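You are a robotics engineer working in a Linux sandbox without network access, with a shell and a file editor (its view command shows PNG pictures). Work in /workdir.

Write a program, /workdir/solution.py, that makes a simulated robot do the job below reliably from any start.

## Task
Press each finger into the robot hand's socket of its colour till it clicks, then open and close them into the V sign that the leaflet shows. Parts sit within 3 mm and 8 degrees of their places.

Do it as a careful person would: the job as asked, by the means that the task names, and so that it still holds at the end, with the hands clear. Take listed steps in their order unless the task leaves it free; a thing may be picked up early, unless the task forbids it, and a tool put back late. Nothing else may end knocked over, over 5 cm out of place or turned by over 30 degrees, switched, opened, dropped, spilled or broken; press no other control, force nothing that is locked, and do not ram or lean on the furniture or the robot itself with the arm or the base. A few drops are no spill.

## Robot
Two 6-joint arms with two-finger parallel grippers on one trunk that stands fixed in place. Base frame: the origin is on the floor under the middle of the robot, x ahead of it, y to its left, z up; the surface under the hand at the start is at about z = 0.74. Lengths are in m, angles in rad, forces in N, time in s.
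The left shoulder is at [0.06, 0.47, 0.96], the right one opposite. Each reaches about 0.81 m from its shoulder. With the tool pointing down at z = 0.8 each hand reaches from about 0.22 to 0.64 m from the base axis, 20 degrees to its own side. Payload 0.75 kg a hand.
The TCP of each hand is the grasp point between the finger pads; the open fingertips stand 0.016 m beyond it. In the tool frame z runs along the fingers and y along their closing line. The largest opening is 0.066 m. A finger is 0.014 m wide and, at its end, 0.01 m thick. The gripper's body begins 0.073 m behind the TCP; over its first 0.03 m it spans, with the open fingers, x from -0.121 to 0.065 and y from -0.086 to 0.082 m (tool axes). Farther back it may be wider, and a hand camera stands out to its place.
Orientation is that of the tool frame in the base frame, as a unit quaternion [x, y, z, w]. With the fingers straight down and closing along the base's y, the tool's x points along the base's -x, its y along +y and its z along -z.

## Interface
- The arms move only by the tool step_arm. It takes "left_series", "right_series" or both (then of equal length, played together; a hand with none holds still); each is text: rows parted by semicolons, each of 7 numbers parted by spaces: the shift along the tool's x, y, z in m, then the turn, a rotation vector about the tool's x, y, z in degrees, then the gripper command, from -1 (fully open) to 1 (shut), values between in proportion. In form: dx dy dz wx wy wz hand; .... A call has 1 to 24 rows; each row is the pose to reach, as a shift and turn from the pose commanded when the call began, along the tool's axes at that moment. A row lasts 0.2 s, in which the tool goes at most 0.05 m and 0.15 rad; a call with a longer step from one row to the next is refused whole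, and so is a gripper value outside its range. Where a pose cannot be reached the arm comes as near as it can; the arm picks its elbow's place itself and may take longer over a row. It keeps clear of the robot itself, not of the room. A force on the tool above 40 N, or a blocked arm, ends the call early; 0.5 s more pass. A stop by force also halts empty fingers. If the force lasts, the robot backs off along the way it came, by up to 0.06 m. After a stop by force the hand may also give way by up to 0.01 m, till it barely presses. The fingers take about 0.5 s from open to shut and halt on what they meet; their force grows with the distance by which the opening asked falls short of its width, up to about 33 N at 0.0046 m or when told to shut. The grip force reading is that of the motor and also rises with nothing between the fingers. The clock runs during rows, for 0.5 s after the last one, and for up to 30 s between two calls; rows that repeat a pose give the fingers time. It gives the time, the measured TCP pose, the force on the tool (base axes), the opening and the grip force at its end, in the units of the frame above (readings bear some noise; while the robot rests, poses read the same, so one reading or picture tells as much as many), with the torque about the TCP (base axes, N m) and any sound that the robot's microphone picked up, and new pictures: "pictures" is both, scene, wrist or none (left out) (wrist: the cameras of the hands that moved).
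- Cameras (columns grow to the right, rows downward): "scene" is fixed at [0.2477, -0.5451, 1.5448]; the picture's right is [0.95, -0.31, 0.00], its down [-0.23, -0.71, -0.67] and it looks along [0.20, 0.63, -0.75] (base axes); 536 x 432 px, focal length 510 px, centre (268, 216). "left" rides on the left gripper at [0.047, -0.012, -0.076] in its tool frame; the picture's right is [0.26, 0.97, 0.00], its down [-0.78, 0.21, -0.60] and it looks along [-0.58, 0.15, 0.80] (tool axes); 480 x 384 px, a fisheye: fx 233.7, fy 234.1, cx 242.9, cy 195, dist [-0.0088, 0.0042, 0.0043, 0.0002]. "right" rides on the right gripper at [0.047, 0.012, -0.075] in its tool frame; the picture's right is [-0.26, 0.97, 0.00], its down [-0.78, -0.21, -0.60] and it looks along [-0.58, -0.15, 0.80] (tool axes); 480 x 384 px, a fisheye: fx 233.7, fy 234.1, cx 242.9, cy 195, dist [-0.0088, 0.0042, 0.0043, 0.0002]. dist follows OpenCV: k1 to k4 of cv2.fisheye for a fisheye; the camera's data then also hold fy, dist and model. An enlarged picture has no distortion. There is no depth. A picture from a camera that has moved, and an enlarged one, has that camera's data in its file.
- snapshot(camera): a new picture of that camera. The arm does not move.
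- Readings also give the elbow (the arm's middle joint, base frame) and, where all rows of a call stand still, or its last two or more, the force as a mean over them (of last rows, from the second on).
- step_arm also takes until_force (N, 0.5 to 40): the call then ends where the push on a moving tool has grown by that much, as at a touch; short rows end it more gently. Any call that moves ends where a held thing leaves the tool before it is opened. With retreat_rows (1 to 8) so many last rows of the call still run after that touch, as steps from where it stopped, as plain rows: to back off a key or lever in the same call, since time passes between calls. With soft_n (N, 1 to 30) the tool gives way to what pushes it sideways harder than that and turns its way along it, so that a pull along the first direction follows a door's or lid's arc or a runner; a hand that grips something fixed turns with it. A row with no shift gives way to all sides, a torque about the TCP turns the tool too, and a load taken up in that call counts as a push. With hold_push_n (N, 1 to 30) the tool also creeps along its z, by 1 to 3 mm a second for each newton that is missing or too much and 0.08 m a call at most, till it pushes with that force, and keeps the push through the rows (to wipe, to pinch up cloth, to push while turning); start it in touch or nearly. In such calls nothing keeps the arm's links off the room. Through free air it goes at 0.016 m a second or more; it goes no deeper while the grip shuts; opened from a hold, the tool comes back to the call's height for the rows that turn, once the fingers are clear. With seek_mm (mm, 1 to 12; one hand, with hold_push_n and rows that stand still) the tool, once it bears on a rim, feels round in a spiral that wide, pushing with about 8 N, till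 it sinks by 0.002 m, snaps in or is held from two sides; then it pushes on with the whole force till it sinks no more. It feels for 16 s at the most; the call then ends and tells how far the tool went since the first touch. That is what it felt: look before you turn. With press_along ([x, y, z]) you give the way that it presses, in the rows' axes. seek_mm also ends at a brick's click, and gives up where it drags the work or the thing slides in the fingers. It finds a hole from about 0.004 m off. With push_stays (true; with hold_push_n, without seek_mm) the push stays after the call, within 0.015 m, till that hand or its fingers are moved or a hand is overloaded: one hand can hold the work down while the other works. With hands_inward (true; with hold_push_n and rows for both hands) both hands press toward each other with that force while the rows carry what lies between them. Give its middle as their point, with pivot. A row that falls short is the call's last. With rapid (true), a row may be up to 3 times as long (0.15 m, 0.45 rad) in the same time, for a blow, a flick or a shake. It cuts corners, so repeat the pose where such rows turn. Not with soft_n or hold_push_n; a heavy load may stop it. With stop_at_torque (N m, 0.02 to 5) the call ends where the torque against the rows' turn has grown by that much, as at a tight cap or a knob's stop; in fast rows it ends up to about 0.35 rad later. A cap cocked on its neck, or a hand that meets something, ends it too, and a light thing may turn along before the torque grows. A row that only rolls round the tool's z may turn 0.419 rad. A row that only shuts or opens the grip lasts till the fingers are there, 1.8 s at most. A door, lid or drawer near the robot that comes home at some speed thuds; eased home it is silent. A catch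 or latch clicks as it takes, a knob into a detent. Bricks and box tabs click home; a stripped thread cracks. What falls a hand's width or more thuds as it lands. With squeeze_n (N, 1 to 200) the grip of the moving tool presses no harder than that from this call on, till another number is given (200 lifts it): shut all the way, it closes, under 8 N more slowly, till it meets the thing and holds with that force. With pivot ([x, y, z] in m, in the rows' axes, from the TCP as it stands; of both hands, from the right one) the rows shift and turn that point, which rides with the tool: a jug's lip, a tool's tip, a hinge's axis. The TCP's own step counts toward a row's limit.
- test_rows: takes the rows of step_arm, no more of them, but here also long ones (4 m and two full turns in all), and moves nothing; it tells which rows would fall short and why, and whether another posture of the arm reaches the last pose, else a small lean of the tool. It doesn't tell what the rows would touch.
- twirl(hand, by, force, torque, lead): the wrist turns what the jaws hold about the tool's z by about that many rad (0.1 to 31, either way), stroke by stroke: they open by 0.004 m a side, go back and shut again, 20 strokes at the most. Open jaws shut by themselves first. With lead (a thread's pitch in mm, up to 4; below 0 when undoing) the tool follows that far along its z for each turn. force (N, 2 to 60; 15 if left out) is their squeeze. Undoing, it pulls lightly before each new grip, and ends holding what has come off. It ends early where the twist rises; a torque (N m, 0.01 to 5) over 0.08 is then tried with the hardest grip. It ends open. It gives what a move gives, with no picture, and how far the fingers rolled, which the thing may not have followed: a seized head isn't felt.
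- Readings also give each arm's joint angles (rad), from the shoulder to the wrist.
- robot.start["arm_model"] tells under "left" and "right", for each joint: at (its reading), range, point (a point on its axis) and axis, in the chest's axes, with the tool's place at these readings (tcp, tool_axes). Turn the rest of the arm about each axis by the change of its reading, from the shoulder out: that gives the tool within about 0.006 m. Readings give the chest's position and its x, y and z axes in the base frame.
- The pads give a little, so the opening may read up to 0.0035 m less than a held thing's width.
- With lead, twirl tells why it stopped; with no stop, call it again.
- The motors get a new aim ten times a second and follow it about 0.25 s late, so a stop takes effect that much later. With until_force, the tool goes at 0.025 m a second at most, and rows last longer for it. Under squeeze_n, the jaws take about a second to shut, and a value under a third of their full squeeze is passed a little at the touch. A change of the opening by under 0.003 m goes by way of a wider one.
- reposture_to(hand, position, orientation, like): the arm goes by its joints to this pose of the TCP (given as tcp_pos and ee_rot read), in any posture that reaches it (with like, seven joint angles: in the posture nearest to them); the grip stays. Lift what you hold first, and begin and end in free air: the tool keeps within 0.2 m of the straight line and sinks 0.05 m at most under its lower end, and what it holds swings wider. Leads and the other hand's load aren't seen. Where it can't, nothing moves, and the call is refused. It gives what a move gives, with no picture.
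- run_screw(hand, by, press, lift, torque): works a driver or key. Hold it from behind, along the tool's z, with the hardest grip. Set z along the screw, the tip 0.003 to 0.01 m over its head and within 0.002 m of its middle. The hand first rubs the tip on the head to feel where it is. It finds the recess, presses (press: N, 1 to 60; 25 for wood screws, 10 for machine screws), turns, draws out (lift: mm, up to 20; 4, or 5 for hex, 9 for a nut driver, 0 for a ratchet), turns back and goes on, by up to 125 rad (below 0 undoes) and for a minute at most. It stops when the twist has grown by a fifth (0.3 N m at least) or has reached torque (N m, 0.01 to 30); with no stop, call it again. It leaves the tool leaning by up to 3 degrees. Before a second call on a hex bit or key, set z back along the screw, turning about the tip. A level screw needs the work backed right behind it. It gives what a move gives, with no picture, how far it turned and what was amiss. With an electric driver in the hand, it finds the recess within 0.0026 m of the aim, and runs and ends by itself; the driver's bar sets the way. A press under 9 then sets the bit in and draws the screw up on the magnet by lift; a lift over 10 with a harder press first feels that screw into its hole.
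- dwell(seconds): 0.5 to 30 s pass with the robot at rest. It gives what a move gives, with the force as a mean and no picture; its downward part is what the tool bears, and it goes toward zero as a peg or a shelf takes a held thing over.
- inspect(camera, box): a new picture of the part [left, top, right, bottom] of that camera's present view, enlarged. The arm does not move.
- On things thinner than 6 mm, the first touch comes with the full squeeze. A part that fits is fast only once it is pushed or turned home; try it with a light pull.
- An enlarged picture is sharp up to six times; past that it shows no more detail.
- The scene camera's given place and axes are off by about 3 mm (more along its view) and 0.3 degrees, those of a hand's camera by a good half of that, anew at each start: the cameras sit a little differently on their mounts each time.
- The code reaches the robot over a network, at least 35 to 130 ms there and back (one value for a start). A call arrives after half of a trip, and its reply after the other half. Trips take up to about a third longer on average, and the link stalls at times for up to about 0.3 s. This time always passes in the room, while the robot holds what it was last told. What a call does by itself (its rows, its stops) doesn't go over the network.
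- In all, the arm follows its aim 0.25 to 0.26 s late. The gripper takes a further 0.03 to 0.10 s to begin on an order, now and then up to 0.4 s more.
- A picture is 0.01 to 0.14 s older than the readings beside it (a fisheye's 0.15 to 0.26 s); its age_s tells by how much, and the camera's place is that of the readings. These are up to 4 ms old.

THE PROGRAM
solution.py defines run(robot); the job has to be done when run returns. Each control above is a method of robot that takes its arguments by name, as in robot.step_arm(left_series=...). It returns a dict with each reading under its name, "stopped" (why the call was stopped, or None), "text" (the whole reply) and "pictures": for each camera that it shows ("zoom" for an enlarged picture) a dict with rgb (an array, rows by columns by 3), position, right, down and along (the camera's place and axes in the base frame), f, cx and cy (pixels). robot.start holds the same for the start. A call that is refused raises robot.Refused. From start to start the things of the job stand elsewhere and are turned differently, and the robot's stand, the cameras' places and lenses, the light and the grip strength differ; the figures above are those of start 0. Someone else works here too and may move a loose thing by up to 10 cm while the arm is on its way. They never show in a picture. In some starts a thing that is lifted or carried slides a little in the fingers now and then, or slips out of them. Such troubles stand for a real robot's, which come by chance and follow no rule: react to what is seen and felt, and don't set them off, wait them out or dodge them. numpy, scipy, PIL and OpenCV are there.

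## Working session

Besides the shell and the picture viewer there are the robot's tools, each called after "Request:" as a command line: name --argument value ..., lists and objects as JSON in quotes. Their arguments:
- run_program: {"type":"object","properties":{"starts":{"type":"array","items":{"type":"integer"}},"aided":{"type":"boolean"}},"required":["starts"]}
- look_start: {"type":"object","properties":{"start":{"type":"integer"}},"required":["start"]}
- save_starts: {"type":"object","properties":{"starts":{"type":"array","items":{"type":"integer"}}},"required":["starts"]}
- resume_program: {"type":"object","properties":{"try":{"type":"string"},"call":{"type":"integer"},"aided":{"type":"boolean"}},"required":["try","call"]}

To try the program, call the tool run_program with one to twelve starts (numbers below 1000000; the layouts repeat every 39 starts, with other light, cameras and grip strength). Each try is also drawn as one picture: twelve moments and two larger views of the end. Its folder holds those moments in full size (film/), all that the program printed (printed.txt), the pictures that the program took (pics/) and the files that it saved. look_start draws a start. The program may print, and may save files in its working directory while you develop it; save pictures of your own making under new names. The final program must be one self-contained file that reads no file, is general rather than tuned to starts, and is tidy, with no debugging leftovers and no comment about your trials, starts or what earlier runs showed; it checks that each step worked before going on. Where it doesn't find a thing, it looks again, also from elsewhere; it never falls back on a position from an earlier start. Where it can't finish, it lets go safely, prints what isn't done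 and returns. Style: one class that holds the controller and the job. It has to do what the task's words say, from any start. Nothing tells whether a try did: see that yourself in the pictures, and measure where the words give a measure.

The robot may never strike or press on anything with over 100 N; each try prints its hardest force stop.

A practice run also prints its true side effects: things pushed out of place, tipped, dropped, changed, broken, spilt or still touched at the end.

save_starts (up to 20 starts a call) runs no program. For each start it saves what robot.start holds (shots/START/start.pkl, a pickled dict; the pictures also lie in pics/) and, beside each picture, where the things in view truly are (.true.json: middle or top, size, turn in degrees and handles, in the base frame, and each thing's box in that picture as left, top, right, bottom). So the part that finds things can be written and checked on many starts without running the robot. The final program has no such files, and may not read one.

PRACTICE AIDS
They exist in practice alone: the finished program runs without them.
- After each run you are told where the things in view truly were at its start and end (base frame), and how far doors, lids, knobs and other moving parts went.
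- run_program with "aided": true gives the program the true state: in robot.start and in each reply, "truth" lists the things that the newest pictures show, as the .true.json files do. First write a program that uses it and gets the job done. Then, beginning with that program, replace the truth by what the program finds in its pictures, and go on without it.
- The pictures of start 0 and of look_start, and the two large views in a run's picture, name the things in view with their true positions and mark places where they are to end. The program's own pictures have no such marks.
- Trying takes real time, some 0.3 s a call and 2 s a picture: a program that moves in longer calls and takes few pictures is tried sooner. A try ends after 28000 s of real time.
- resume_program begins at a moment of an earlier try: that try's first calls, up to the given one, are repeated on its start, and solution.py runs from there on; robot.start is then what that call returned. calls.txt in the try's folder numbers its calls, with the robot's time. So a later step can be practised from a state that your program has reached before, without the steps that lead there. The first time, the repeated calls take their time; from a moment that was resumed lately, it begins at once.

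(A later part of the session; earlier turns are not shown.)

Request:
run_program --starts '[78,85,95,97,108,112]' --aided true

```text
start 78: the program ran to its end; ended at 1565 s after 778 calls; force stops 1, the hardest at 46 N; side effects: none; picture: runs/032_start78/film.png
truly, at the start (base frame, m): printed robot hand middle [0.438, 0.141, 0.818], turned -3.0 degrees; printed index finger middle [0.45, -0.131, 0.78], turned -56.0 degrees; printed long finger middle [0.526, -0.245, 0.78], turned -56.0 degrees; printed ring finger middle [0.501, -0.207, 0.78], turned -56.0 degrees; printed little finger middle [0.423, -0.093, 0.78], turned -56.0 degrees; printed thumb middle [0.475, -0.169, 0.78], turned -56.0 degrees; index finger tip middle [0.456, -0.14, 0.85], turned to 0.0 degrees (shut 0.0, open 95.0); index finger link middle [0.452, -0.134, 0.814], turned to 0.0 degrees (shut 0.0, open 95.0); little finger link middle [0.409, -0.102, 0.795], turned to 85.0 degrees (shut 0.0, open 95.0); ring finger tip middle [0.497, -0.201, 0.852], turned to 0.0 degrees (shut 0.0, open 95.0); little finger tip middle [0.394, -0.114, 0.782], turned to 85.0 degrees (shut 0.0, open 95.0); thumb tip middle [0.475, -0.169, 0.82], turned to 0.0 degrees (shut 0.0, open 95.0); ring finger link middle [0.5, -0.205, 0.814], turned to 0.0 degrees (shut 0.0, open 95.0); finger holder middle [0.482, -0.164, 0.758], turned -56.0 degrees; long finger link middle [0.507, -0.258, 0.795], turned to 85.0 degrees (shut 0.0, open 95.0); green plug middle [0.341, 0.335, 0.746], turned 180.0 degrees
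truly, at the end (base frame, m): printed robot hand middle [0.406, 0.072, 0.818], turned -62.0 degrees; printed index finger middle [0.423, 0.041, 0.9], turned -62.0 degrees; printed long finger middle [0.412, 0.062, 0.9], turned -62.0 degrees; printed ring finger middle [0.4, 0.084, 0.9], turned -61.0 degrees; printed little finger middle [0.389, 0.105, 0.9], turned -62.0 degrees; printed thumb middle [0.415, 0.005, 0.838], turned -61.0 degrees; heater cover middle [0.456, -0.53, 0.818], turned -90.0 degrees; new nozzle middle [0.416, -0.405, 0.766], turned 90.0 degrees; nozzle block middle [0.416, -0.405, 0.753], turned -90.0 degrees; red plug middle [0.386, 0.362, 0.746], turned 180.0 degrees; green plug middle [0.341, 0.335, 0.746], turned 180.0 degrees; yellow plug middle [0.431, 0.327, 0.746], turned 180.0 degrees; little finger link middle [0.374, 0.097, 0.915], turned to 88.3 degrees (shut 0.0, open 95.0); long finger tip middle [0.408, 0.069, 0.978], turned to 1.2 degrees (shut 0.0, open 95.0); little finger tip middle [0.358, 0.086, 0.902], turned to 85.1 degrees (shut 0.0, open 95.0); ring finger link middle [0.382, 0.074, 0.916], turned to 86.0 degrees (shut 0.0, open 95.0)
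truly, parts that move: index finger tip turns from 0 (shut) to 95 (open) degrees: 0 at the start, 0 to 0 on the way, 0 at the end; index finger link turns from 0 (shut) to 95 (open) degrees: 0 at the start, 0 to 1.7 on the way, 1.7 at the end; little finger link turns from 0 (shut) to 95 (open) degrees: 85 at the start, 85 to 88.3 on the way, 88.3 at the end; ring finger tip turns from 0 (shut) to 95 (open) degrees: 0 at the start, 0 to 85.3 on the way, 85.3 at the end; little finger tip turns from 0 (shut) to 95 (open) degrees: 85 at the start, 85 to 85.1 on the way, 85.1 at the end; thumb tip turns from 0 (shut) to 95 (open) degrees: 0 at the start, 0 to 86.1 on the way, 86.1 at the end; ring finger link turns from 0 (shut) to 95 (open) degrees: 0 at the start, 0 to 86 on the way, 86 at the end; long finger link turns from 0 (shut) to 95 (open) degrees: 85 at the start, -0 to 85.3 on the way, 0 at the end
Setback: the right arm met something
Setback: row 1 steps farther than a row can; nothing moved
The hand shows the V sign.

start 85: the program ran to its end; ended at 1509 s after 764 calls; force stops 0; side effects: none; picture: runs/032_start85/film.png
truly, at the start (base frame, m): printed robot hand middle [0.39, 0.074, 0.818], turned -147.0 degrees; printed index finger middle [0.364, -0.146, 0.78], turned -86.0 degrees; printed long finger middle [0.374, -0.284, 0.78], turned -86.0 degrees; printed ring finger middle [0.371, -0.238, 0.78], turned -86.0 degrees; printed little finger middle [0.361, -0.1, 0.78], turned -86.0 degrees; printed thumb middle [0.368, -0.192, 0.78], turned -86.0 degrees; index finger tip middle [0.365, -0.158, 0.85], turned to 0.0 degrees (shut 0.0, open 95.0); ring finger tip middle [0.37, -0.231, 0.852], turned to 0.0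 degrees (shut 0.0, open 95.0); little finger link middle [0.343, -0.101, 0.795], turned to 85.0 degrees (shut 0.0, open 95.0); thumb tip middle [0.368, -0.192, 0.82], turned to 0.0 degrees (shut 0.0, open 95.0); yellow plug middle [0.331, 0.277, 0.746], turned 180.0 degrees; index finger link middle [0.365, -0.15, 0.814], turned to 0.0 degrees (shut 0.0, open 95.0); little finger tip middle [0.324, -0.104, 0.782], turned to 85.0 degrees (shut 0.0, open 95.0); ring finger link middle [0.371, -0.235, 0.814], turned to 0.0 degrees (shut 0.0, open 95.0); blue plug middle [0.376, 0.302, 0.746], turned 180.0 degrees; green plug middle [0.241, 0.285, 0.746], turned 180.0 degrees
truly, at the end (base frame, m): printed robot hand middle [0.39, 0.074, 0.818], turned -147.0 degrees; printed index finger middle [0.361, 0.056, 0.9], turned -147.0 degrees; printed long finger middle [0.381, 0.069, 0.9], turned -148.0 degrees; printed ring finger middle [0.402, 0.082, 0.9], turned -147.0 degrees; printed little finger middle [0.422, 0.095, 0.9], turned -148.0 degrees; printed thumb middle [0.325, 0.061, 0.838], turned -147.0 degrees; heater cover middle [0.356, -0.58, 0.818], turned -90.0 degrees; new nozzle middle [0.316, -0.455, 0.766], turned 90.0 degrees; nozzle block middle [0.316, -0.455, 0.753], turned -90.0 degrees; red plug middle [0.286, 0.312, 0.746], turned 180.0 degrees; scrap tray middle [0.456, -0.455, 0.751], turned -90.0 degrees; blue plug middle [0.376, 0.302, 0.746], turned 180.0 degrees; ring finger tip middle [0.376, 0.118, 0.902], turned to 84.9 degrees (shut 0.0, open 95.0); little finger tip middle [0.401, 0.124, 0.903], turned to 85.0 degrees (shut 0.0, open 95.0); yellow plug middle [0.331, 0.277, 0.746], turned 180.0 degrees; green plug middle [0.241, 0.285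, 0.746], turned 180.0 degrees
truly, parts that move: index finger tip turns from 0 (shut) to 95 (open) degrees: 0 at the start, 0 to 1 on the way, 0 at the end; ring finger tip turns from 0 (shut) to 95 (open) degrees: 0 at the start, 0 to 84.9 on the way, 84.9 at the end; little finger link turns from 0 (shut) to 95 (open) degrees: 85 at the start, 85 to 87.2 on the way, 87.2 at the end; thumb tip turns from 0 (shut) to 95 (open) degrees: 0 at the start, 0 to 84.3 on the way, 84.3 at the end; index finger link turns from 0 (shut) to 95 (open) degrees: 0 at the start, 0 to 1.8 on the way, 1.8 at the end; little finger tip turns from 0 (shut) to 95 (open) degrees: 85 at the start, 84.9 to 85 on the way, 85 at the end; ring finger link turns from 0 (shut) to 95 (open) degrees: 0 at the start, 0 to 83.4 on the way, 83.4 at the end; long finger link turns from 0 (shut) to 95 (open) degrees: 85 at the start, -0 to 86.5 on the way, 0 at the end
The hand shows the V sign.

start 95: the program ran to its end; ended at 1532 s after 737 calls; force stops 1, the hardest at 42 N; side effects: none; picture: runs/032_start95/film.png
truly, at the start (base frame, m): printed robot hand middle [0.516, 0.181, 0.818], turned 8.0 degrees; printed index finger middle [0.525, -0.123, 0.78], turned -67.0 degrees; printed little finger middle [0.506, -0.081, 0.78], turned -67.0 degrees; green plug middle [0.341, 0.335, 0.746], turned 180.0 degrees; yellow plug middle [0.431, 0.327, 0.746], turned 180.0 degrees; little finger link middle [0.49, -0.088, 0.795], turned to 85.0 degrees (shut 0.0, open 95.0); red plug middle [0.386, 0.362, 0.746], turned 180.0 degrees; little finger tip middle [0.474, -0.097, 0.782], turned to 85.0 degrees (shut 0.0, open 95.0); index finger tip middle [0.53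, -0.134, 0.85], turned to 0.0 degrees (shut 0.0, open 95.0); index finger link middle [0.527, -0.127, 0.814], turned to 0.0 degrees (shut 0.0, open 95.0); new nozzle middle [0.416, -0.405, 0.766], turned 90.0 degrees; nozzle block middle [0.416, -0.405, 0.753], turned -90.0 degrees; thumb tip middle [0.543, -0.165, 0.82], turned to 0.0 degrees (shut 0.0, open 95.0)
truly, at the end (base frame, m): printed robot hand middle [0.393, 0.083, 0.818], turned -60.0 degrees; printed index finger middle [0.41, 0.053, 0.9], turned -60.0 degrees; printed long finger middle [0.398, 0.074, 0.9], turned -61.0 degrees; printed ring finger middle [0.386, 0.094, 0.9], turned -61.0 degrees; printed little finger middle [0.374, 0.115, 0.9], turned -60.0 degrees; printed thumb middle [0.403, 0.017, 0.838], turned -60.0 degrees; heater cover middle [0.456, -0.53, 0.818], turned -90.0 degrees; new nozzle middle [0.416, -0.405, 0.766], turned 90.0 degrees; nozzle block middle [0.416, -0.405, 0.753], turned -90.0 degrees; green plug middle [0.341, 0.335, 0.746], turned 180.0 degrees; red plug middle [0.386, 0.362, 0.746], turned 180.0 degrees; little finger link middle [0.359, 0.107, 0.914], turned to 89.2 degrees (shut 0.0, open 95.0); yellow plug middle [0.431, 0.327, 0.746], turned 180.0 degrees; long finger tip middle [0.393, 0.08, 0.978], turned to 4.5 degrees (shut 0.0, open 95.0); little finger tip middle [0.344, 0.096, 0.901], turned to 84.9 degrees (shut 0.0, open 95.0); ring finger link middle [0.368, 0.084, 0.914], turned to 91.7 degrees (shut 0.0, open 95.0)
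truly, parts that move: little finger link turns from 0 (shut) to 95 (open) degrees: 85 at the start, 85 to 89.2 on the way, 89.2 at the end; little finger tip turns from 0 (shut) to 95 (open) degrees: 85 at the start, 84.9 to 85 on the way, 84.9 at the end; index finger tip turns from 0 (shut) to 95 (open) degrees: 0 at the start, 0 to 0 on the way, 0 at the end; index finger link turns from 0 (shut) to 95 (open) degrees: 0 at the start, 0 to 0.5 on the way, 0.1 at the end; thumb tip turns from 0 (shut) to 95 (open) degrees: 0 at the start, 0 to 83.7 on the way, 83.7 at the end; ring finger tip turns from 0 (shut) to 95 (open) degrees: 0 at the start, 0 to 85.8 on the way, 85.8 at the end; long finger link turns from 0 (shut) to 95 (open) degrees: 85 at the start, -0 to 88.1 on the way, 0 at the end; long finger tip turns from 0 (shut) to 95 (open) degrees: 85 at the start, 4.5 to 85.1 on the way, 4.5 at the end
Setback: the right arm met something
The hand shows the V sign.

start 97: the program ran to its end; ended at 1614 s after 729 calls; force stops 0; side effects: none; picture: runs/032_start97/film.png
truly, at the start (base frame, m): printed robot hand middle [0.482, 0.134, 0.818], turned 129.0 degrees; printed index finger middle [0.395, -0.058, 0.78], turned -92.0 degrees; printed long finger middle [0.389, -0.196, 0.78], turned -92.0 degrees; printed ring finger middle [0.391, -0.15, 0.78], turned -92.0 degrees; printed little finger middle [0.396, -0.012, 0.78], turned -92.0 degrees; printed thumb middle [0.393, -0.104, 0.78], turned -92.0 degrees; ring finger tip middle [0.392, -0.143, 0.852], turned to 0.0 degrees (shut 0.0, open 95.0); index finger tip middle [0.394, -0.07, 0.85], turned to 0.0 degrees (shut 0.0, open 95.0); thumb tip middle [0.393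, -0.104, 0.82], turned to 0.0 degrees (shut 0.0, open 95.0); ring finger link middle [0.391, -0.148, 0.814], turned to 0.0 degrees (shut 0.0, open 95.0); index finger link middle [0.394, -0.062, 0.814], turned to 0.0 degrees (shut 0.0, open 95.0); long finger link middle [0.366, -0.195, 0.795], turned to 85.0 degrees (shut 0.0, open 95.0); little finger link middle [0.378, -0.011, 0.795], turned to 85.0 degrees (shut 0.0, open 95.0); long finger tip middle [0.341, -0.196, 0.777], turned to 85.0 degrees (shut 0.0, open 95.0); little finger tip middle [0.359, -0.012, 0.782], turned to 85.0 degrees (shut 0.0, open 95.0); finger holder middle [0.401, -0.105, 0.758], turned -92.0 degrees
truly, at the end (base frame, m): printed robot hand middle [0.47, 0.209, 0.818], turned -179.0 degrees; printed index finger middle [0.435, 0.209, 0.9], turned -178.0 degrees; printed long finger middle [0.459, 0.209, 0.9], turned -179.0 degrees; printed ring finger middle [0.483, 0.21, 0.9], turned -179.0 degrees; printed little finger middle [0.507, 0.21, 0.9], turned 180.0 degrees; printed thumb middle [0.407, 0.232, 0.838], turned -178.0 degrees; index finger tip middle [0.423, 0.208, 0.97], turned to 0.1 degrees (shut 0.0, open 95.0); long finger tip middle [0.467, 0.21, 0.978], turned to 1.5 degrees (shut 0.0, open 95.0); index finger link middle [0.431, 0.209, 0.934], turned to 0.0 degrees (shut 0.0, open 95.0); heater cover middle [0.456, -0.53, 0.818], turned -90.0 degrees; ring finger tip middle [0.481, 0.253, 0.902], turned to 86.6 degrees (shut 0.0, open 95.0); long finger link middle [0.462, 0.209, 0.937], turned to 0.0 degrees (shut 0.0, open 95.0); ring finger link middle [0.483, 0.23, 0.916], turned to 83.5 degrees (shut 0.0, open 95.0); little finger tip middle [0.506, 0.246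, 0.902], turned to 85.0 degrees (shut 0.0, open 95.0); new nozzle middle [0.416, -0.405, 0.766], turned 90.0 degrees; thumb tip middle [0.432, 0.233, 0.854], turned to 85.1 degrees (shut 0.0, open 95.0)
truly, parts that move: ring finger tip turns from 0 (shut) to 95 (open) degrees: 0 at the start, 0 to 86.6 on the way, 86.6 at the end; index finger tip turns from 0 (shut) to 95 (open) degrees: 0 at the start, 0 to 0.5 on the way, 0.1 at the end; thumb tip turns from 0 (shut) to 95 (open) degrees: 0 at the start, 0 to 85.1 on the way, 85.1 at the end; ring finger link turns from 0 (shut) to 95 (open) degrees: 0 at the start, 0 to 83.5 on the way, 83.5 at the end; index finger link turns from 0 (shut) to 95 (open) degrees: 0 at the start, 0 to 0 on the way, 0 at the end; long finger link turns from 0 (shut) to 95 (open) degrees: 85 at the start, -0 to 86.3 on the way, 0 at the end; little finger link turns from 0 (shut) to 95 (open) degrees: 85 at the start, 85 to 88.3 on the way, 88.3 at the end; long finger tip turns from 0 (shut) to 95 (open) degrees: 85 at the start, 1.5 to 85.6 on the way, 1.5 at the end
The hand shows the V sign.

start 108: the program ran to its end; ended at 1835 s after 847 calls; force stops 0; side effects: none; picture: runs/032_start108/film.png
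truly, at the start (base frame, m): printed robot hand middle [0.418, 0.193, 0.818], turned 26.0 degrees; printed index finger middle [0.411, -0.124, 0.78], turned -63.0 degrees; printed long finger middle [0.473, -0.247, 0.78], turned -63.0 degrees; printed ring finger middle [0.453, -0.206, 0.78], turned -63.0 degrees; printed little finger middle [0.39, -0.083, 0.78], turned -63.0 degrees; printed thumb middle [0.432, -0.165, 0.78], turned -63.0 degrees; index finger tip middle [0.416, -0.135, 0.85], turned to 0.0 degrees (shut 0.0, open 95.0); ring finger tip middle [0.449, -0.2, 0.852], turned to 0.0 degrees (shut 0.0, open 95.0); index finger link middle [0.413, -0.128, 0.814], turned to 0.0 degrees (shut 0.0, open 95.0); thumb tip middle [0.432, -0.165, 0.82], turned to 0.0 degrees (shut 0.0, open 95.0); little finger link middle [0.374, -0.091, 0.795], turned to 85.0 degrees (shut 0.0, open 95.0); ring finger link middle [0.452, -0.204, 0.814], turned to 0.0 degrees (shut 0.0, open 95.0); little finger tip middle [0.358, -0.101, 0.782], turned to 85.0 degrees (shut 0.0, open 95.0); long finger link middle [0.452, -0.258, 0.795], turned to 85.0 degrees (shut 0.0, open 95.0); long finger tip middle [0.431, -0.271, 0.777], turned to 85.0 degrees (shut 0.0, open 95.0); finger holder middle [0.439, -0.162, 0.758], turned -63.0 degrees
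truly, at the end (base frame, m): printed robot hand middle [0.391, 0.15, 0.818], turned 173.0 degrees; printed index finger middle [0.357, 0.154, 0.9], turned 173.0 degrees; printed long finger middle [0.381, 0.151, 0.9], turned 173.0 degrees; printed ring finger middle [0.405, 0.148, 0.9], turned 173.0 degrees; printed little finger middle [0.428, 0.145, 0.9], turned 172.0 degrees; printed thumb middle [0.332, 0.182, 0.838], turned 173.0 degrees; heater cover middle [0.406, -0.53, 0.818], turned -90.0 degrees; index finger tip middle [0.345, 0.156, 0.97], turned to 0.2 degrees (shut 0.0, open 95.0); long finger tip middle [0.389, 0.151, 0.978], turned to 1.5 degrees (shut 0.0, open 95.0); new nozzle middle [0.366, -0.405, 0.766], turned 90.0 degrees; index finger link middle [0.353, 0.155, 0.934], turned to 0.6 degrees (shut 0.0, open 95.0); ring finger tip middle [0.408, 0.191, 0.9], turned to 86.2 degrees (shut 0.0, open 95.0); long finger link middle [0.383, 0.151, 0.937], turned to 0.0 degrees (shut 0.0, open 95.0); nozzle block middle [0.366, -0.405, 0.753], turned -90.0 degrees; ring finger link middle [0.407, 0.169, 0.916], turned to 85.9 degrees (shut 0.0, open 95.0); little finger tip middle [0.432, 0.181, 0.902], turned to 85.0 degrees (shut 0.0, open 95.0)
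truly, parts that move: index finger tip turns from 0 (shut) to 95 (open) degrees: 0 at the start, 0 to 1.1 on the way, 0.2 at the end; ring finger tip turns from 0 (shut) to 95 (open) degrees: 0 at the start, 0 to 86.2 on the way, 86.2 at the end; index finger link turns from 0 (shut) to 95 (open) degrees: 0 at the start, 0 to 0.9 on the way, 0.6 at the end; thumb tip turns from 0 (shut) to 95 (open) degrees: 0 at the start, 0 to 86.6 on the way, 86.6 at the end; little finger link turns from 0 (shut) to 95 (open) degrees: 85 at the start, 84.9 to 88.2 on the way, 88.2 at the end; ring finger link turns from 0 (shut) to 95 (open) degrees: 0 at the start, 0 to 85.9 on the way, 85.9 at the end; little finger tip turns from 0 (shut) to 95 (open) degrees: 85 at the start, 84.9 to 85 on the way, 85 at the end; long finger link turns from 0 (shut) to 95 (open) degrees: 85 at the start, -0 to 87.6 on the way, 0 at the end
The hand shows the V sign.

start 112: the program ran to its end; ended at 1863 s after 848 calls; force stops 3, the hardest at 44 N; side effects: none; picture: runs/032_start112/film.png
truly, at the start (base frame, m): printed robot hand middle [0.426, 0.18, 0.818], turned -109.0 degrees; printed index finger middle [0.419, -0.128, 0.78], turned -114.0 degrees; printed long finger middle [0.362, -0.254, 0.78], turned -114.0 degrees; printed ring finger middle [0.382, -0.212, 0.78], turned -114.0 degrees; printed little finger middle [0.437, -0.086, 0.78], turned -114.0 degrees; printed thumb middle [0.4, -0.17, 0.78], turned -114.0 degrees; ring finger tip middle [0.384, -0.205, 0.852], turned to 0.0 degrees (shut 0.0, open 95.0); index finger tip middle [0.414, -0.139, 0.85], turned to 0.0 degrees (shut 0.0, open 95.0); thumb tip middle [0.4, -0.17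, 0.82], turned to 0.0 degrees (shut 0.0, open 95.0); ring finger link middle [0.383, -0.21, 0.814], turned to 0.0 degrees (shut 0.0, open 95.0); index finger link middle [0.417, -0.132, 0.814], turned to 0.0 degrees (shut 0.0, open 95.0); long finger link middle [0.341, -0.244, 0.795], turned to 85.0 degrees (shut 0.0, open 95.0); long finger tip middle [0.318, -0.236, 0.777], turned to 85.0 degrees (shut 0.0, open 95.0); little finger link middle [0.421, -0.078, 0.795], turned to 85.0 degrees (shut 0.0, open 95.0); finger holder middle [0.408, -0.173, 0.758], turned -114.0 degrees; little finger tip middle [0.403, -0.072, 0.782], turned to 85.0 degrees (shut 0.0, open 95.0)
truly, at the end (base frame, m): printed robot hand middle [0.431, 0.185, 0.818], turned -107.0 degrees; printed index finger middle [0.42, 0.152, 0.9], turned -107.0 degrees; printed long finger middle [0.427, 0.175, 0.9], turned -108.0 degrees; printed ring finger middle [0.435, 0.198, 0.9], turned -107.0 degrees; printed little finger middle [0.442, 0.221, 0.9], turned -108.0 degrees; printed thumb middle [0.389, 0.133, 0.838], turned -108.0 degrees; heater cover middle [0.356, -0.53, 0.818], turned -90.0 degrees; little finger tip middle [0.407, 0.23, 0.902], turned to 85.0 degrees (shut 0.0, open 95.0); little finger link middle [0.426, 0.226, 0.915], turned to 88.5 degrees (shut 0.0, open 95.0); long finger tip middle [0.43, 0.183, 0.978], turned to 0.7 degrees (shut 0.0, open 95.0); ring finger tip middle [0.393, 0.209, 0.9], turned to 87.6 degrees (shut 0.0, open 95.0); ring finger link middle [0.415, 0.204, 0.916], turned to 86.1 degrees (shut 0.0, open 95.0); new nozzle middle [0.316, -0.405, 0.766], turned 90.0 degrees; long finger link middle [0.428, 0.178, 0.937], turned to 0.0 degrees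 (shut 0.0, open 95.0); nozzle block middle [0.316, -0.405, 0.753], turned -90.0 degrees; index finger tip middle [0.417, 0.141, 0.97], turned to 0.0 degrees (shut 0.0, open 95.0)
truly, parts that move: ring finger tip turns from 0 (shut) to 95 (open) degrees: 0 at the start, 0 to 87.6 on the way, 87.6 at the end; index finger tip turns from 0 (shut) to 95 (open) degrees: 0 at the start, 0 to 0 on the way, 0 at the end; thumb tip turns from 0 (shut) to 95 (open) degrees: 0 at the start, 0 to 95 on the way, 95 at the end; ring finger link turns from 0 (shut) to 95 (open) degrees: 0 at the start, 0 to 86.1 on the way, 86.1 at the end; index finger link turns from 0 (shut) to 95 (open) degrees: 0 at the start, 0 to 0 on the way, 0 at the end; long finger link turns from 0 (shut) to 95 (open) degrees: 85 at the start, -0 to 86.6 on the way, 0 at the end; long finger tip turns from 0 (shut) to 95 (open) degrees: 85 at the start, 0.7 to 86.4 on the way, 0.7 at the end; little finger link turns from 0 (shut) to 95 (open) degrees: 85 at the start, 85 to 88.5 on the way, 88.5 at the end
Setback: the right arm met something
Setback: the right arm met something
Setback: the right arm met something
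The hand shows the V sign.
```

```bash
cd /workdir; for s in 78 95 112; do echo "=== $s"; grep -n 'SETBACK' runs/032_start$s/trace.txt | cut -d: -f1 | while read n; do echo "--- line $n"; awk -v n=$n 'NR<n && /^plan/{p=$0} NR==n{print p}' runs/032_start$s/trace.txt; sed -n "$((n-14)),$((n-1))p" runs/032_start$s/trace.txt | sed 's/ | err.*$//' | cut -c1-230; sed -n "$((n)),$((n+14))p" runs/032_start$s/trace.txt | grep 'line .* in\|Setback\|Refused' | grep -v aid.py | cut -c1-120; done; done
```

```text
=== 78
--- line 584
plan orange 2.1 Rheld(0,19)y30 0s
  #336 t=628 L rows 21 p [0.2607 0.0397 0.9861] F [-0.7, 6.8, -1.1] w 65.6 ff 0.0
  #337 t=630 L rows 6 p [0.2644 0.0097 0.8993] F [-1.3, 7.8, 0.3] w 65.6 ff 0.1
  ov116 L left+hand S share 0.70 n 1519 x 0.1 -1.0 0.6 -1.9 0.3 1.2
  ov117 RL hand+orange+left  share 0.73 n 3429 ora 0.79 x 0.2 0.0 -0.0 0.1 0.2 -0.3 -0.1 0.1 0.0 -0.0 -0.0 0.2 0.4 0.0 0.2 -0.1 1.4 -0.6 -0.9
       orange right bends [0.4] true [None, 0.0] seat ([-0.8  0.6 29.5] mm, [-0.2 -0.3 -0. ] deg) peg [-0.7  0.5 15.5] T [-2.  1. 29.]
  #341 t=635 R rows 4 p [0.4118 0.0138 0.8872] F [3.4, -0.4, 15.5] w 17.5 ff 31.8
  #342 t=636 R rows 4 p [0.4117 0.0139 0.8875] F [-7.9, -12.9, 10.1] w 17.5 ff 32.1
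  #343 t=638 R rows 4 p [0.4119 0.0139 0.8871] F [-8.3, -14.0, 17.8] w 17.5 ff 32.2
  #344 t=639 R rows 4 p [0.412  0.0138 0.887 ] F [-10.5, -14.0, 19.9] w 17.5 ff 31.8
  ov118 RL hand+orange+left  share 0.75 n 3489 ora 0.80 x 0.0 0.1 -0.0 0.3 0.2 -0.0 -0.0 -0.2 0.0 -0.1 0.0 0.0 0.1 0.0 0.2 -0.0 -0.3 0.8 0.1
       orange right bends [0.5] true [None, 0.0] seat ([-1.   0.9 29.1] mm, [0.7 0.7 0.1] deg) peg [-1.2  1.1 15.1] T [-2.  1. 28.]
  #347 t=642 R rows 4 p [0.4122 0.0142 0.8869] F [-3.1, -10.2, 29.4] w 17.5 ff 31.8
  #348 t=644 R rows 4 p [0.4123 0.0142 0.8868] F [-14.3, -21.3, 30.9] w 17.5 ff 31.9
  #349 t=645 R rows 4 p [0.4119 0.0137 0.8874] F [-4.7, -5.0, 1.9] w 17.7 ff 31.7 stopped in row 3 (right hand): the force on the tool passed its limit at 46 N (the readings are from after the stop); the commanded pose is now the 
  File "SOL", line 1333, in follow
  File "SOL", line 1322, in send
    raise Setback("the %s arm %s" % (side, "met something" if self.now["stopped"] else "fell short"))
aid.Setback: the right arm met something
--- line 609
plan orange 2.1 Rheld(0,19)y30 0s
> regroup [call 349]
> withdraw right [call 349]
  #350 t=646 R rows 3 p [0.4166 0.0013 0.9083] F [8.3, 9.0, -1.8] w 17.7 ff 32.2
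> withdraw left [call 350]
  #351 t=647 L rows 2 p [0.2657 0.0074 0.8998] F [1.3, 0.2, 0.1] w 65.6 ff 0.0
> take_stock hand [call 351]
> revisit left hand [call 351]
> park right [call 351]
> travel right [call 351]
  #352 t=652 R rows 21 p [ 0.4391 -0.2436  1.0398] F [7.4, 4.1, 2.2] w 17.7 ff 32.1
  #353 t=657 R rows 21 p [ 0.3147 -0.447   1.0999] F [6.1, 1.2, 1.9] w 17.7 ff 32.1
  #354 t=658 R rows 2 p [ 0.3096 -0.4551  1.0996] F [5.1, 0.8, 3.1] w 17.7 ff 31.9
> travel left [call 354]
  #355 t=664 L rows 21 p [0.2628 0.0175 0.925 ] F [0.4, -7.0, -2.6] w 65.6 ff 0.0
Refused: row 1 steps farther than a row can; nothing moved
=== 95
--- line 571
plan orange 2.4 Rheld(0,20)y30 0s
  #323 t=620 R rows 4 p [0.4046 0.017  0.8893] F [1.9, -2.6, 16.6] w 17.8 ff 24.8
  #324 t=621 R rows 4 p [0.4045 0.0169 0.8894] F [-5.7, -9.7, 16.5] w 17.8 ff 24.8
  #325 t=622 R rows 4 p [0.4047 0.0171 0.8894] F [-12.6, -16.3, 16.2] w 17.8 ff 24.8
  ov135 RL hand+orange+left  share 0.71 n 4044 ora 0.87 x 0.1 0.1 -0.0 0.2 0.1 -0.3 -0.0 0.1 0.2 0.1 0.1 0.0 -0.2 -0.0 -0.0 -0.0 0.8 -0.4 0.8
       orange right bends [0.] true [None, 0.0] seat ([-0.5  1.1 28. ] mm, [ 0.4 -0.1  0.2] deg) peg [-0.5  1.2 14. ] T [-2.  1. 26.]
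  #328 t=625 R rows 4 p [0.4048 0.0171 0.8893] F [2.6, -4.3, 27.1] w 17.8 ff 25.1
  #329 t=627 R rows 4 p [0.4048 0.017  0.8893] F [-1.4, -5.5, 25.3] w 17.8 ff 25.3
  #330 t=628 R rows 4 p [0.4049 0.0171 0.8891] F [-2.7, -9.4, 32.7] w 17.5 ff 25.0
  #331 t=629 R rows 4 p [0.405  0.0171 0.889 ] F [2.7, -5.6, 39.3] w 17.5 ff 25.0
  ov136 RL hand+orange+left  share 0.69 n 4016 ora 0.85 x 0.0 -0.1 -0.1 0.3 0.1 0.0 -0.0 -0.1 0.0 -0.1 0.0 -0.0 -0.4 0.1 -0.1 -0.0 0.4 -0.1 0.2
  ov137 RL hand+orange+left S share 0.70 n 4035 ora 0.85 x 0.0 -0.0 -0.1 0.4 0.1 0.0 -0.0 -0.1 0.1 -0.1 0.0 -0.1 -0.4 0.1 -0.1 -0.1 0.5 -0.2 0.2
       orange right bends [0.] true [None, 0.0] seat ([-0.8  1.3 27.6] mm, [0.6 0.7 0. ] deg) peg [-1.   1.4 13.6] T [-2.  1. 26.]
  #334 t=637 R rows 4 p [0.4049 0.0171 0.8892] F [-12.1, -17.5, 30.9] w 17.4 ff 25.3
  #335 t=638 R rows 4 p [0.4055 0.0173 0.8896] F [6.5, 5.9, 3.0] w 17.4 ff 25.0 stopped in row 3 (right hand): the force on the tool passed its limit at 42 N (the readings are from after the stop); the commanded pose is now the me
  File "SOL", line 1333, in follow
  File "SOL", line 1322, in send
    raise Setback("the %s arm %s" % (side, "met something" if self.now["stopped"] else "fell short"))
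aid.Setback: the right arm met something
=== 112
--- line 647
plan orange 2.8 Rheld(0,19)y38 0s
> watch left [call 347]
  #348 t=706 L rows 2 p [0.2937 0.4519 1.1008] F [0.8, -0.9, 0.9] w 65.6 ff 0.1
> travel left [call 348]
  #349 t=712 L rows 21 p [0.3269 0.3371 0.9855] F [0.7, 0.4, 2.3] w 65.6 ff 0.1
  #350 t=717 L rows 21 p [0.3531 0.2771 0.8892] F [0.7, 0.3, 3.0] w 65.6 ff 0.0
  #351 t=719 L rows 4 p [0.3582 0.2776 0.8732] F [1.8, -0.4, 2.6] w 65.6 ff 0.1
  ov145 L left+hand S share 0.65 n 1899 x 1.1 0.6 0.3 -1.1 1.8 0.1
  ov146 L left+hand S share 0.65 n 1889 x 1.1 0.5 0.3 -1.1 1.9 0.1
  ov147 RL hand+orange+left  share 0.68 n 3544 ora 0.70 x -0.1 -0.1 0.1 0.5 0.2 0.1 0.0 -0.0 -0.2 0.0 -0.0 0.0 -0.8 -0.1 0.1 0.2 0.1 0.4 -0.6
  ov148 RL hand+orange+left S share 0.67 n 3529 ora 0.69 x -0.1 -0.1 0.1 0.5 0.3 0.1 -0.4 0.3 -0.6 0.1 -0.0 0.1 -1.6 -0.1 0.0 0.2 0.1 0.4 -0.7
       orange right bends [0.] true [None, 0.3] seat ([-1.2 -1.  37.7] mm, [-0.2  0.9 -0.5] deg) peg [-1.4 -1.  23.7] T [-1. -1. 37.]
  #355 t=728 R rows 5 p [0.3792 0.1323 0.9017] F [-7.8, -14.6, 13.2] w 17.3 ff 33.3
  #356 t=730 R rows 5 p [0.3798 0.1331 0.9024] F [-15.5, -26.4, 15.8] w 17.3 ff 33.1
  #357 t=731 R rows 5 p [0.3803 0.1309 0.8794] F [1.9, 3.4, -3.1] w 17.3 ff 33.2 stopped in row 5 (right hand): the force on the tool passed its limit at 40 N (the readings are from after the stop); the commanded pose is now the m
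  File "SOL", line 1333, in follow
  File "SOL", line 1322, in send
    raise Setback("the %s arm %s" % (side, "met something" if self.now["stopped"] else "fell short"))
aid.Setback: the right arm met something
--- line 736
plan orange 5.9 Rheld(0,19)y38 1s
> watch left [call 387]
  #388 t=824 L rows 2 p [0.2969 0.4527 1.0985] F [2.1, 0.5, -0.4] w 65.6 ff 0.1
> travel left [call 388]
  #389 t=830 L rows 21 p [0.3287 0.3412 0.984 ] F [0.7, 0.1, 3.3] w 65.6 ff 0.0
  #390 t=835 L rows 21 p [0.3558 0.28   0.8894] F [0.3, 0.0, 2.7] w 65.6 ff 0.1
  #391 t=836 L rows 4 p [0.3621 0.2798 0.8737] F [1.9, 1.5, 2.9] w 65.6 ff 0.0
  ov161 L left+hand S share 0.61 n 1754 x 0.8 0.5 0.3 -0.6 2.0 1.1
  ov162 L left+hand S share 0.61 n 1754 x 0.8 0.5 0.3 -0.6 2.0 1.1
  ov163 RL hand+orange+left  share 0.68 n 3491 ora 0.74 x -0.0 0.0 0.3 0.3 -0.2 0.0 -0.1 0.1 -0.1 0.0 0.0 0.2 0.0 -0.0 0.2 0.3 -0.5 -0.0 -0.9
  ov164 RL hand+orange+left S share 0.67 n 3468 ora 0.72 x -0.0 0.0 0.3 0.3 -0.2 -0.0 -0.5 0.2 -0.5 0.0 0.0 0.3 -0.3 -0.0 0.2 0.3 -0.5 -0.0 -0.9
       orange right bends [0.7] true [None, 0.6] seat ([-0.6 -0.7 37.8] mm, [0.  1.  0.1] deg) peg [-0.9 -0.7 23.8] T [-2.  0. 37.]
  #395 t=847 R rows 5 p [0.3823 0.1349 0.902 ] F [-15.4, -23.9, 13.1] w 17.3 ff 32.3
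  #396 t=848 R rows 5 p [0.3828 0.1353 0.9022] F [-17.2, -26.9, 17.4] w 17.3 ff 33.2
  #397 t=850 R rows 5 p [0.3838 0.1345 0.8919] F [-1.8, -3.9, 1.8] w 17.3 ff 32.8 stopped in row 4 (right hand): the force on the tool passed its limit at 40 N (the readings are from after the stop); the commanded pose is now the 
  File "SOL", line 1333, in follow
  File "SOL", line 1322, in send
    raise Setback("the %s arm %s" % (side, "met something" if self.now["stopped"] else "fell short"))
aid.Setback: the right arm met something
--- line 831
plan orange 9.1 Rheld(0,19)y38 7s
  ov178 RL hand+orange+left  share 0.69 n 3772 ora 0.78 x 0.1 0.1 0.0 -0.2 -0.3 0.2 -0.2 0.0 -0.1 -0.0 -0.0 0.1 -0.0 0.0 0.1 0.1 -1.5 -0.2 -0.8
  ov179 RL hand+orange+left S share 0.69 n 3786 ora 0.78 x 0.1 0.1 0.0 -0.3 -0.3 0.2 -0.5 0.0 -0.5 -0.1 0.0 0.1 -0.0 0.1 0.1 0.1 -1.5 -0.2 -0.8
       orange right bends [0.5] true [None, 1.0] seat ([-0.3 -0.4 26.1] mm, [-0.  -0.2  0.4] deg) peg [-0.3 -0.4 12.1] T [-1. -1. 25.]
  #434 t=973 R rows 4 p [0.3835 0.1348 0.8917] F [-4.2, -7.1, 12.0] w 17.3 ff 32.7
  #435 t=974 R rows 3 p [0.3833 0.1349 0.8915] F [-5.4, -10.3, 15.6] w 17.3 ff 32.9
  #436 t=975 R rows 3 p [0.3833 0.1348 0.8915] F [-11.0, -17.3, 11.9] w 17.3 ff 33.1
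  #437 t=977 R rows 3 p [0.3835 0.1349 0.8916] F [-13.4, -23.1, 14.4] w 17.3 ff 33.4
  ov180 RL hand+orange+left  share 0.67 n 3731 ora 0.78 x -0.1 -0.1 0.0 0.2 0.1 -0.3 -0.0 -0.2 -0.1 -0.0 0.0 0.0 0.2 0.1 -0.2 -0.1 0.5 -0.4 0.5
  ov181 RL hand+orange+left S share 0.67 n 3735 ora 0.77 x -0.1 -0.1 0.0 0.2 0.1 -0.3 -0.1 -0.2 -0.2 -0.0 0.0 0.0 0.3 0.1 -0.2 -0.1 0.5 -0.5 0.5
       orange right bends [0.8] true [None, 1.0] seat ([-0.8 -0.5 26. ] mm, [-0.1  0.3  0.1] deg) peg [-0.8 -0.5 12. ] T [-1. -1. 25.]
  #440 t=983 R rows 4 p [0.3839 0.1353 0.8914] F [-10.0, -18.0, 21.5] w 17.3 ff 33.0
  #441 t=984 R rows 3 p [0.3838 0.1355 0.8914] F [-15.5, -26.0, 22.6] w 17.3 ff 33.1
  #442 t=985 R rows 3 p [0.3838 0.1353 0.8916] F [-16.0, -27.3, 20.0] w 17.3 ff 33.1
  #443 t=986 R rows 4 p [0.3842 0.1354 0.8919] F [-4.9, -7.5, 1.2] w 17.3 ff 33.1 stopped in row 3 (right hand): the force on the tool passed its limit at 44 N (the readings are from after the stop); the commanded pose is now the 
  File "SOL", line 1333, in follow
  File "SOL", line 1322, in send
    raise Setback("the %s arm %s" % (side, "met something" if self.now["stopped"] else "fell short"))
aid.Setback: the right arm met something
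```

```bash
cd /workdir; python - <<'E'
import cv2,numpy as np
ims=[cv2.imread(f) for f in ('runs/032_start78/ov118.jpg','runs/032_start112/ov180.jpg')]
ims=[cv2.resize(i,(1500,int(i.shape[0]*1500/i.shape[1]))) for i in ims]
cv2.imwrite('tmp/v.png',np.vstack(ims))
E
for s in 78 95 112 85 97 108; do echo "== $s"; grep '^plan orange\|^plan red\|^foresee\|heard' runs/032_start$s/trace.txt | sed 's/rows.*heard/heard/' | cut -c1-140 | head -24 | tr '\n' ';'; echo; done
```

```text
== 78
foresee 5.790342377733315 ['blue', 'yellow', 'green', 'orange', 'red'] [(array([0.4 , 0.09]), -60)];  #110 t=276 R heard: snap;  #200 t=402 R heard: snap;  #293 t=549 L heard: snap;plan orange 3.5 R(0,20)y30 1s;plan orange 2.1 Rheld(0,19)y30 0s;foresee 0.23799763939054763 ['orange', 'blue', 'yellow', 'green', 'red'] [];plan orange 5.0 Rheld(0,19)y29 1s;  #412 t=832 R heard: snap;plan red 3.3 R(0,56)x20 0s;plan red 1.6 Rheld(0,55)x20 0s;  #503 t=972 R heard: snap;plan orange [0.] 3.2 R t60@-19w push1 86 8s;
== 95
foresee 4.904077424488504 ['blue', 'yellow', 'green', 'orange', 'red'] [(array([0.4 , 0.09]), -60)];  #134 t=329 R heard: snap;  #206 t=427 R heard: snap;  #275 t=536 R heard: snap;plan orange 4.6 R(0,20)y30 1s;plan orange 2.4 Rheld(0,20)y30 0s;foresee 0.20816454351264024 ['orange', 'blue', 'yellow', 'green', 'red'] [];plan orange 5.7 Rheld(0,19)y29 1s;  #391 t=815 R heard: snap;plan red 3.2 R(0,56)x31 1s;plan red 0.5 Rheld(0,56)x30 0s;  #455 t=922 R heard: snap;plan orange [0.] 3.3 R t60@-19w push1 86 6s;
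== 112
foresee 2.174002148181188 ['blue', 'yellow', 'green', 'orange', 'red'] [];  #73 t=196 L heard: snap;  #220 t=466 L heard: snap;  #307 t=636 L heard: snap;plan orange 5.7 R(0,20)y40 1s;plan orange 2.8 Rheld(0,19)y38 0s;foresee 0 ['orange', 'blue', 'yellow', 'green', 'red'] [];plan orange 5.9 Rheld(0,19)y38 1s;foresee 2.645738233808153 ['orange', 'blue', 'yellow', 'green', 'red'] [];plan orange 9.1 Rheld(0,19)y38 7s;foresee 5.253567981788006 ['orange', 'blue', 'yellow', 'green', 'red'] [];plan orange 11.8 Rheld(0,21)y37 8s;  #493 t=1163 R heard: snap;plan red 5.4 R(0,89)y52 5s;plan red 1.7 Rheld(0,89)y52 0s;  #557 t=1300 R heard: snap;plan orange [0.] 2.8 L t45@-40w push1 86 6s;
== 85
foresee 2.5008662924580864 ['blue', 'yellow', 'green', 'red', 'orange'] [];  #84 t=207 L heard: snap;  #210 t=420 R heard: snap;  #292 t=584 R heard: snap;plan red 3.5 R(0,89)y32 1s;plan red 0.4 Rheld(0,89)y33 0s;  #355 t=736 R heard: snap;plan orange 4.5 R(0,39)y50 2s;plan orange 8.0 Rheld(0,38)y47>L(0,7)y180>R(0,38)y69 2s;plan orange 5.0 Lheld(0,3)y175>R(0,39)y40 2s;plan orange 3.0 Rheld(0,38)y40 0s;  #480 t=960 R heard: snap;plan orange [1.] 3.1 L t60@-19w push1 86 6s;
== 97
foresee 4.139658039327562 ['blue', 'yellow', 'green', 'red', 'orange'] [(array([0.46, 0.21]), 180)];  #107 t=291 L heard: snap;  #199 t=474 L heard: snap;  #302 t=668 L heard: snap;plan red 5.2 L(0,38)y-18 2s;plan red 1.9 Lheld(0,37)y-17 0s;  #370 t=805 L heard: snap;plan orange 5.8 R(0,68)y0>L(0,20)y70 4s;plan orange 4.6 Rheld(0,68)y0>L(0,20)y70 1s;plan orange 2.8 Lheld(0,21)y70 0s;  #472 t=996 L heard: snap;plan orange [0.] 3.2 L t60@0w push1 86 6s;
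== 108
foresee 6.084558989917463 ['blue', 'yellow', 'green', 'red', 'orange'] [(array([0.4 , 0.15]), -180)];  #147 t=340 L heard: snap;  #269 t=595 R heard: snap;  #364 t=767 L heard: snap;plan red 5.8 R(0,89)y-8>L(0,38)y72 5s;plan red 4.2 Rheld(0,90)y-8>L(0,38)y72 1s;plan red 1.1 Lheld(0,36)y72 0s;  #451 t=957 L heard: snap;plan orange 7.3 R(0,68)y-30>L(0,20)y70 12s;plan orange 5.8 Rheld(0,68)y-32>L(0,20)y70 1s;plan orange 3.8 Lheld(0,19)y70 0s;  #541 t=1170 L heard: snap;plan orange [0.] 3.6 L t32@-80w push1 86 8s;
```

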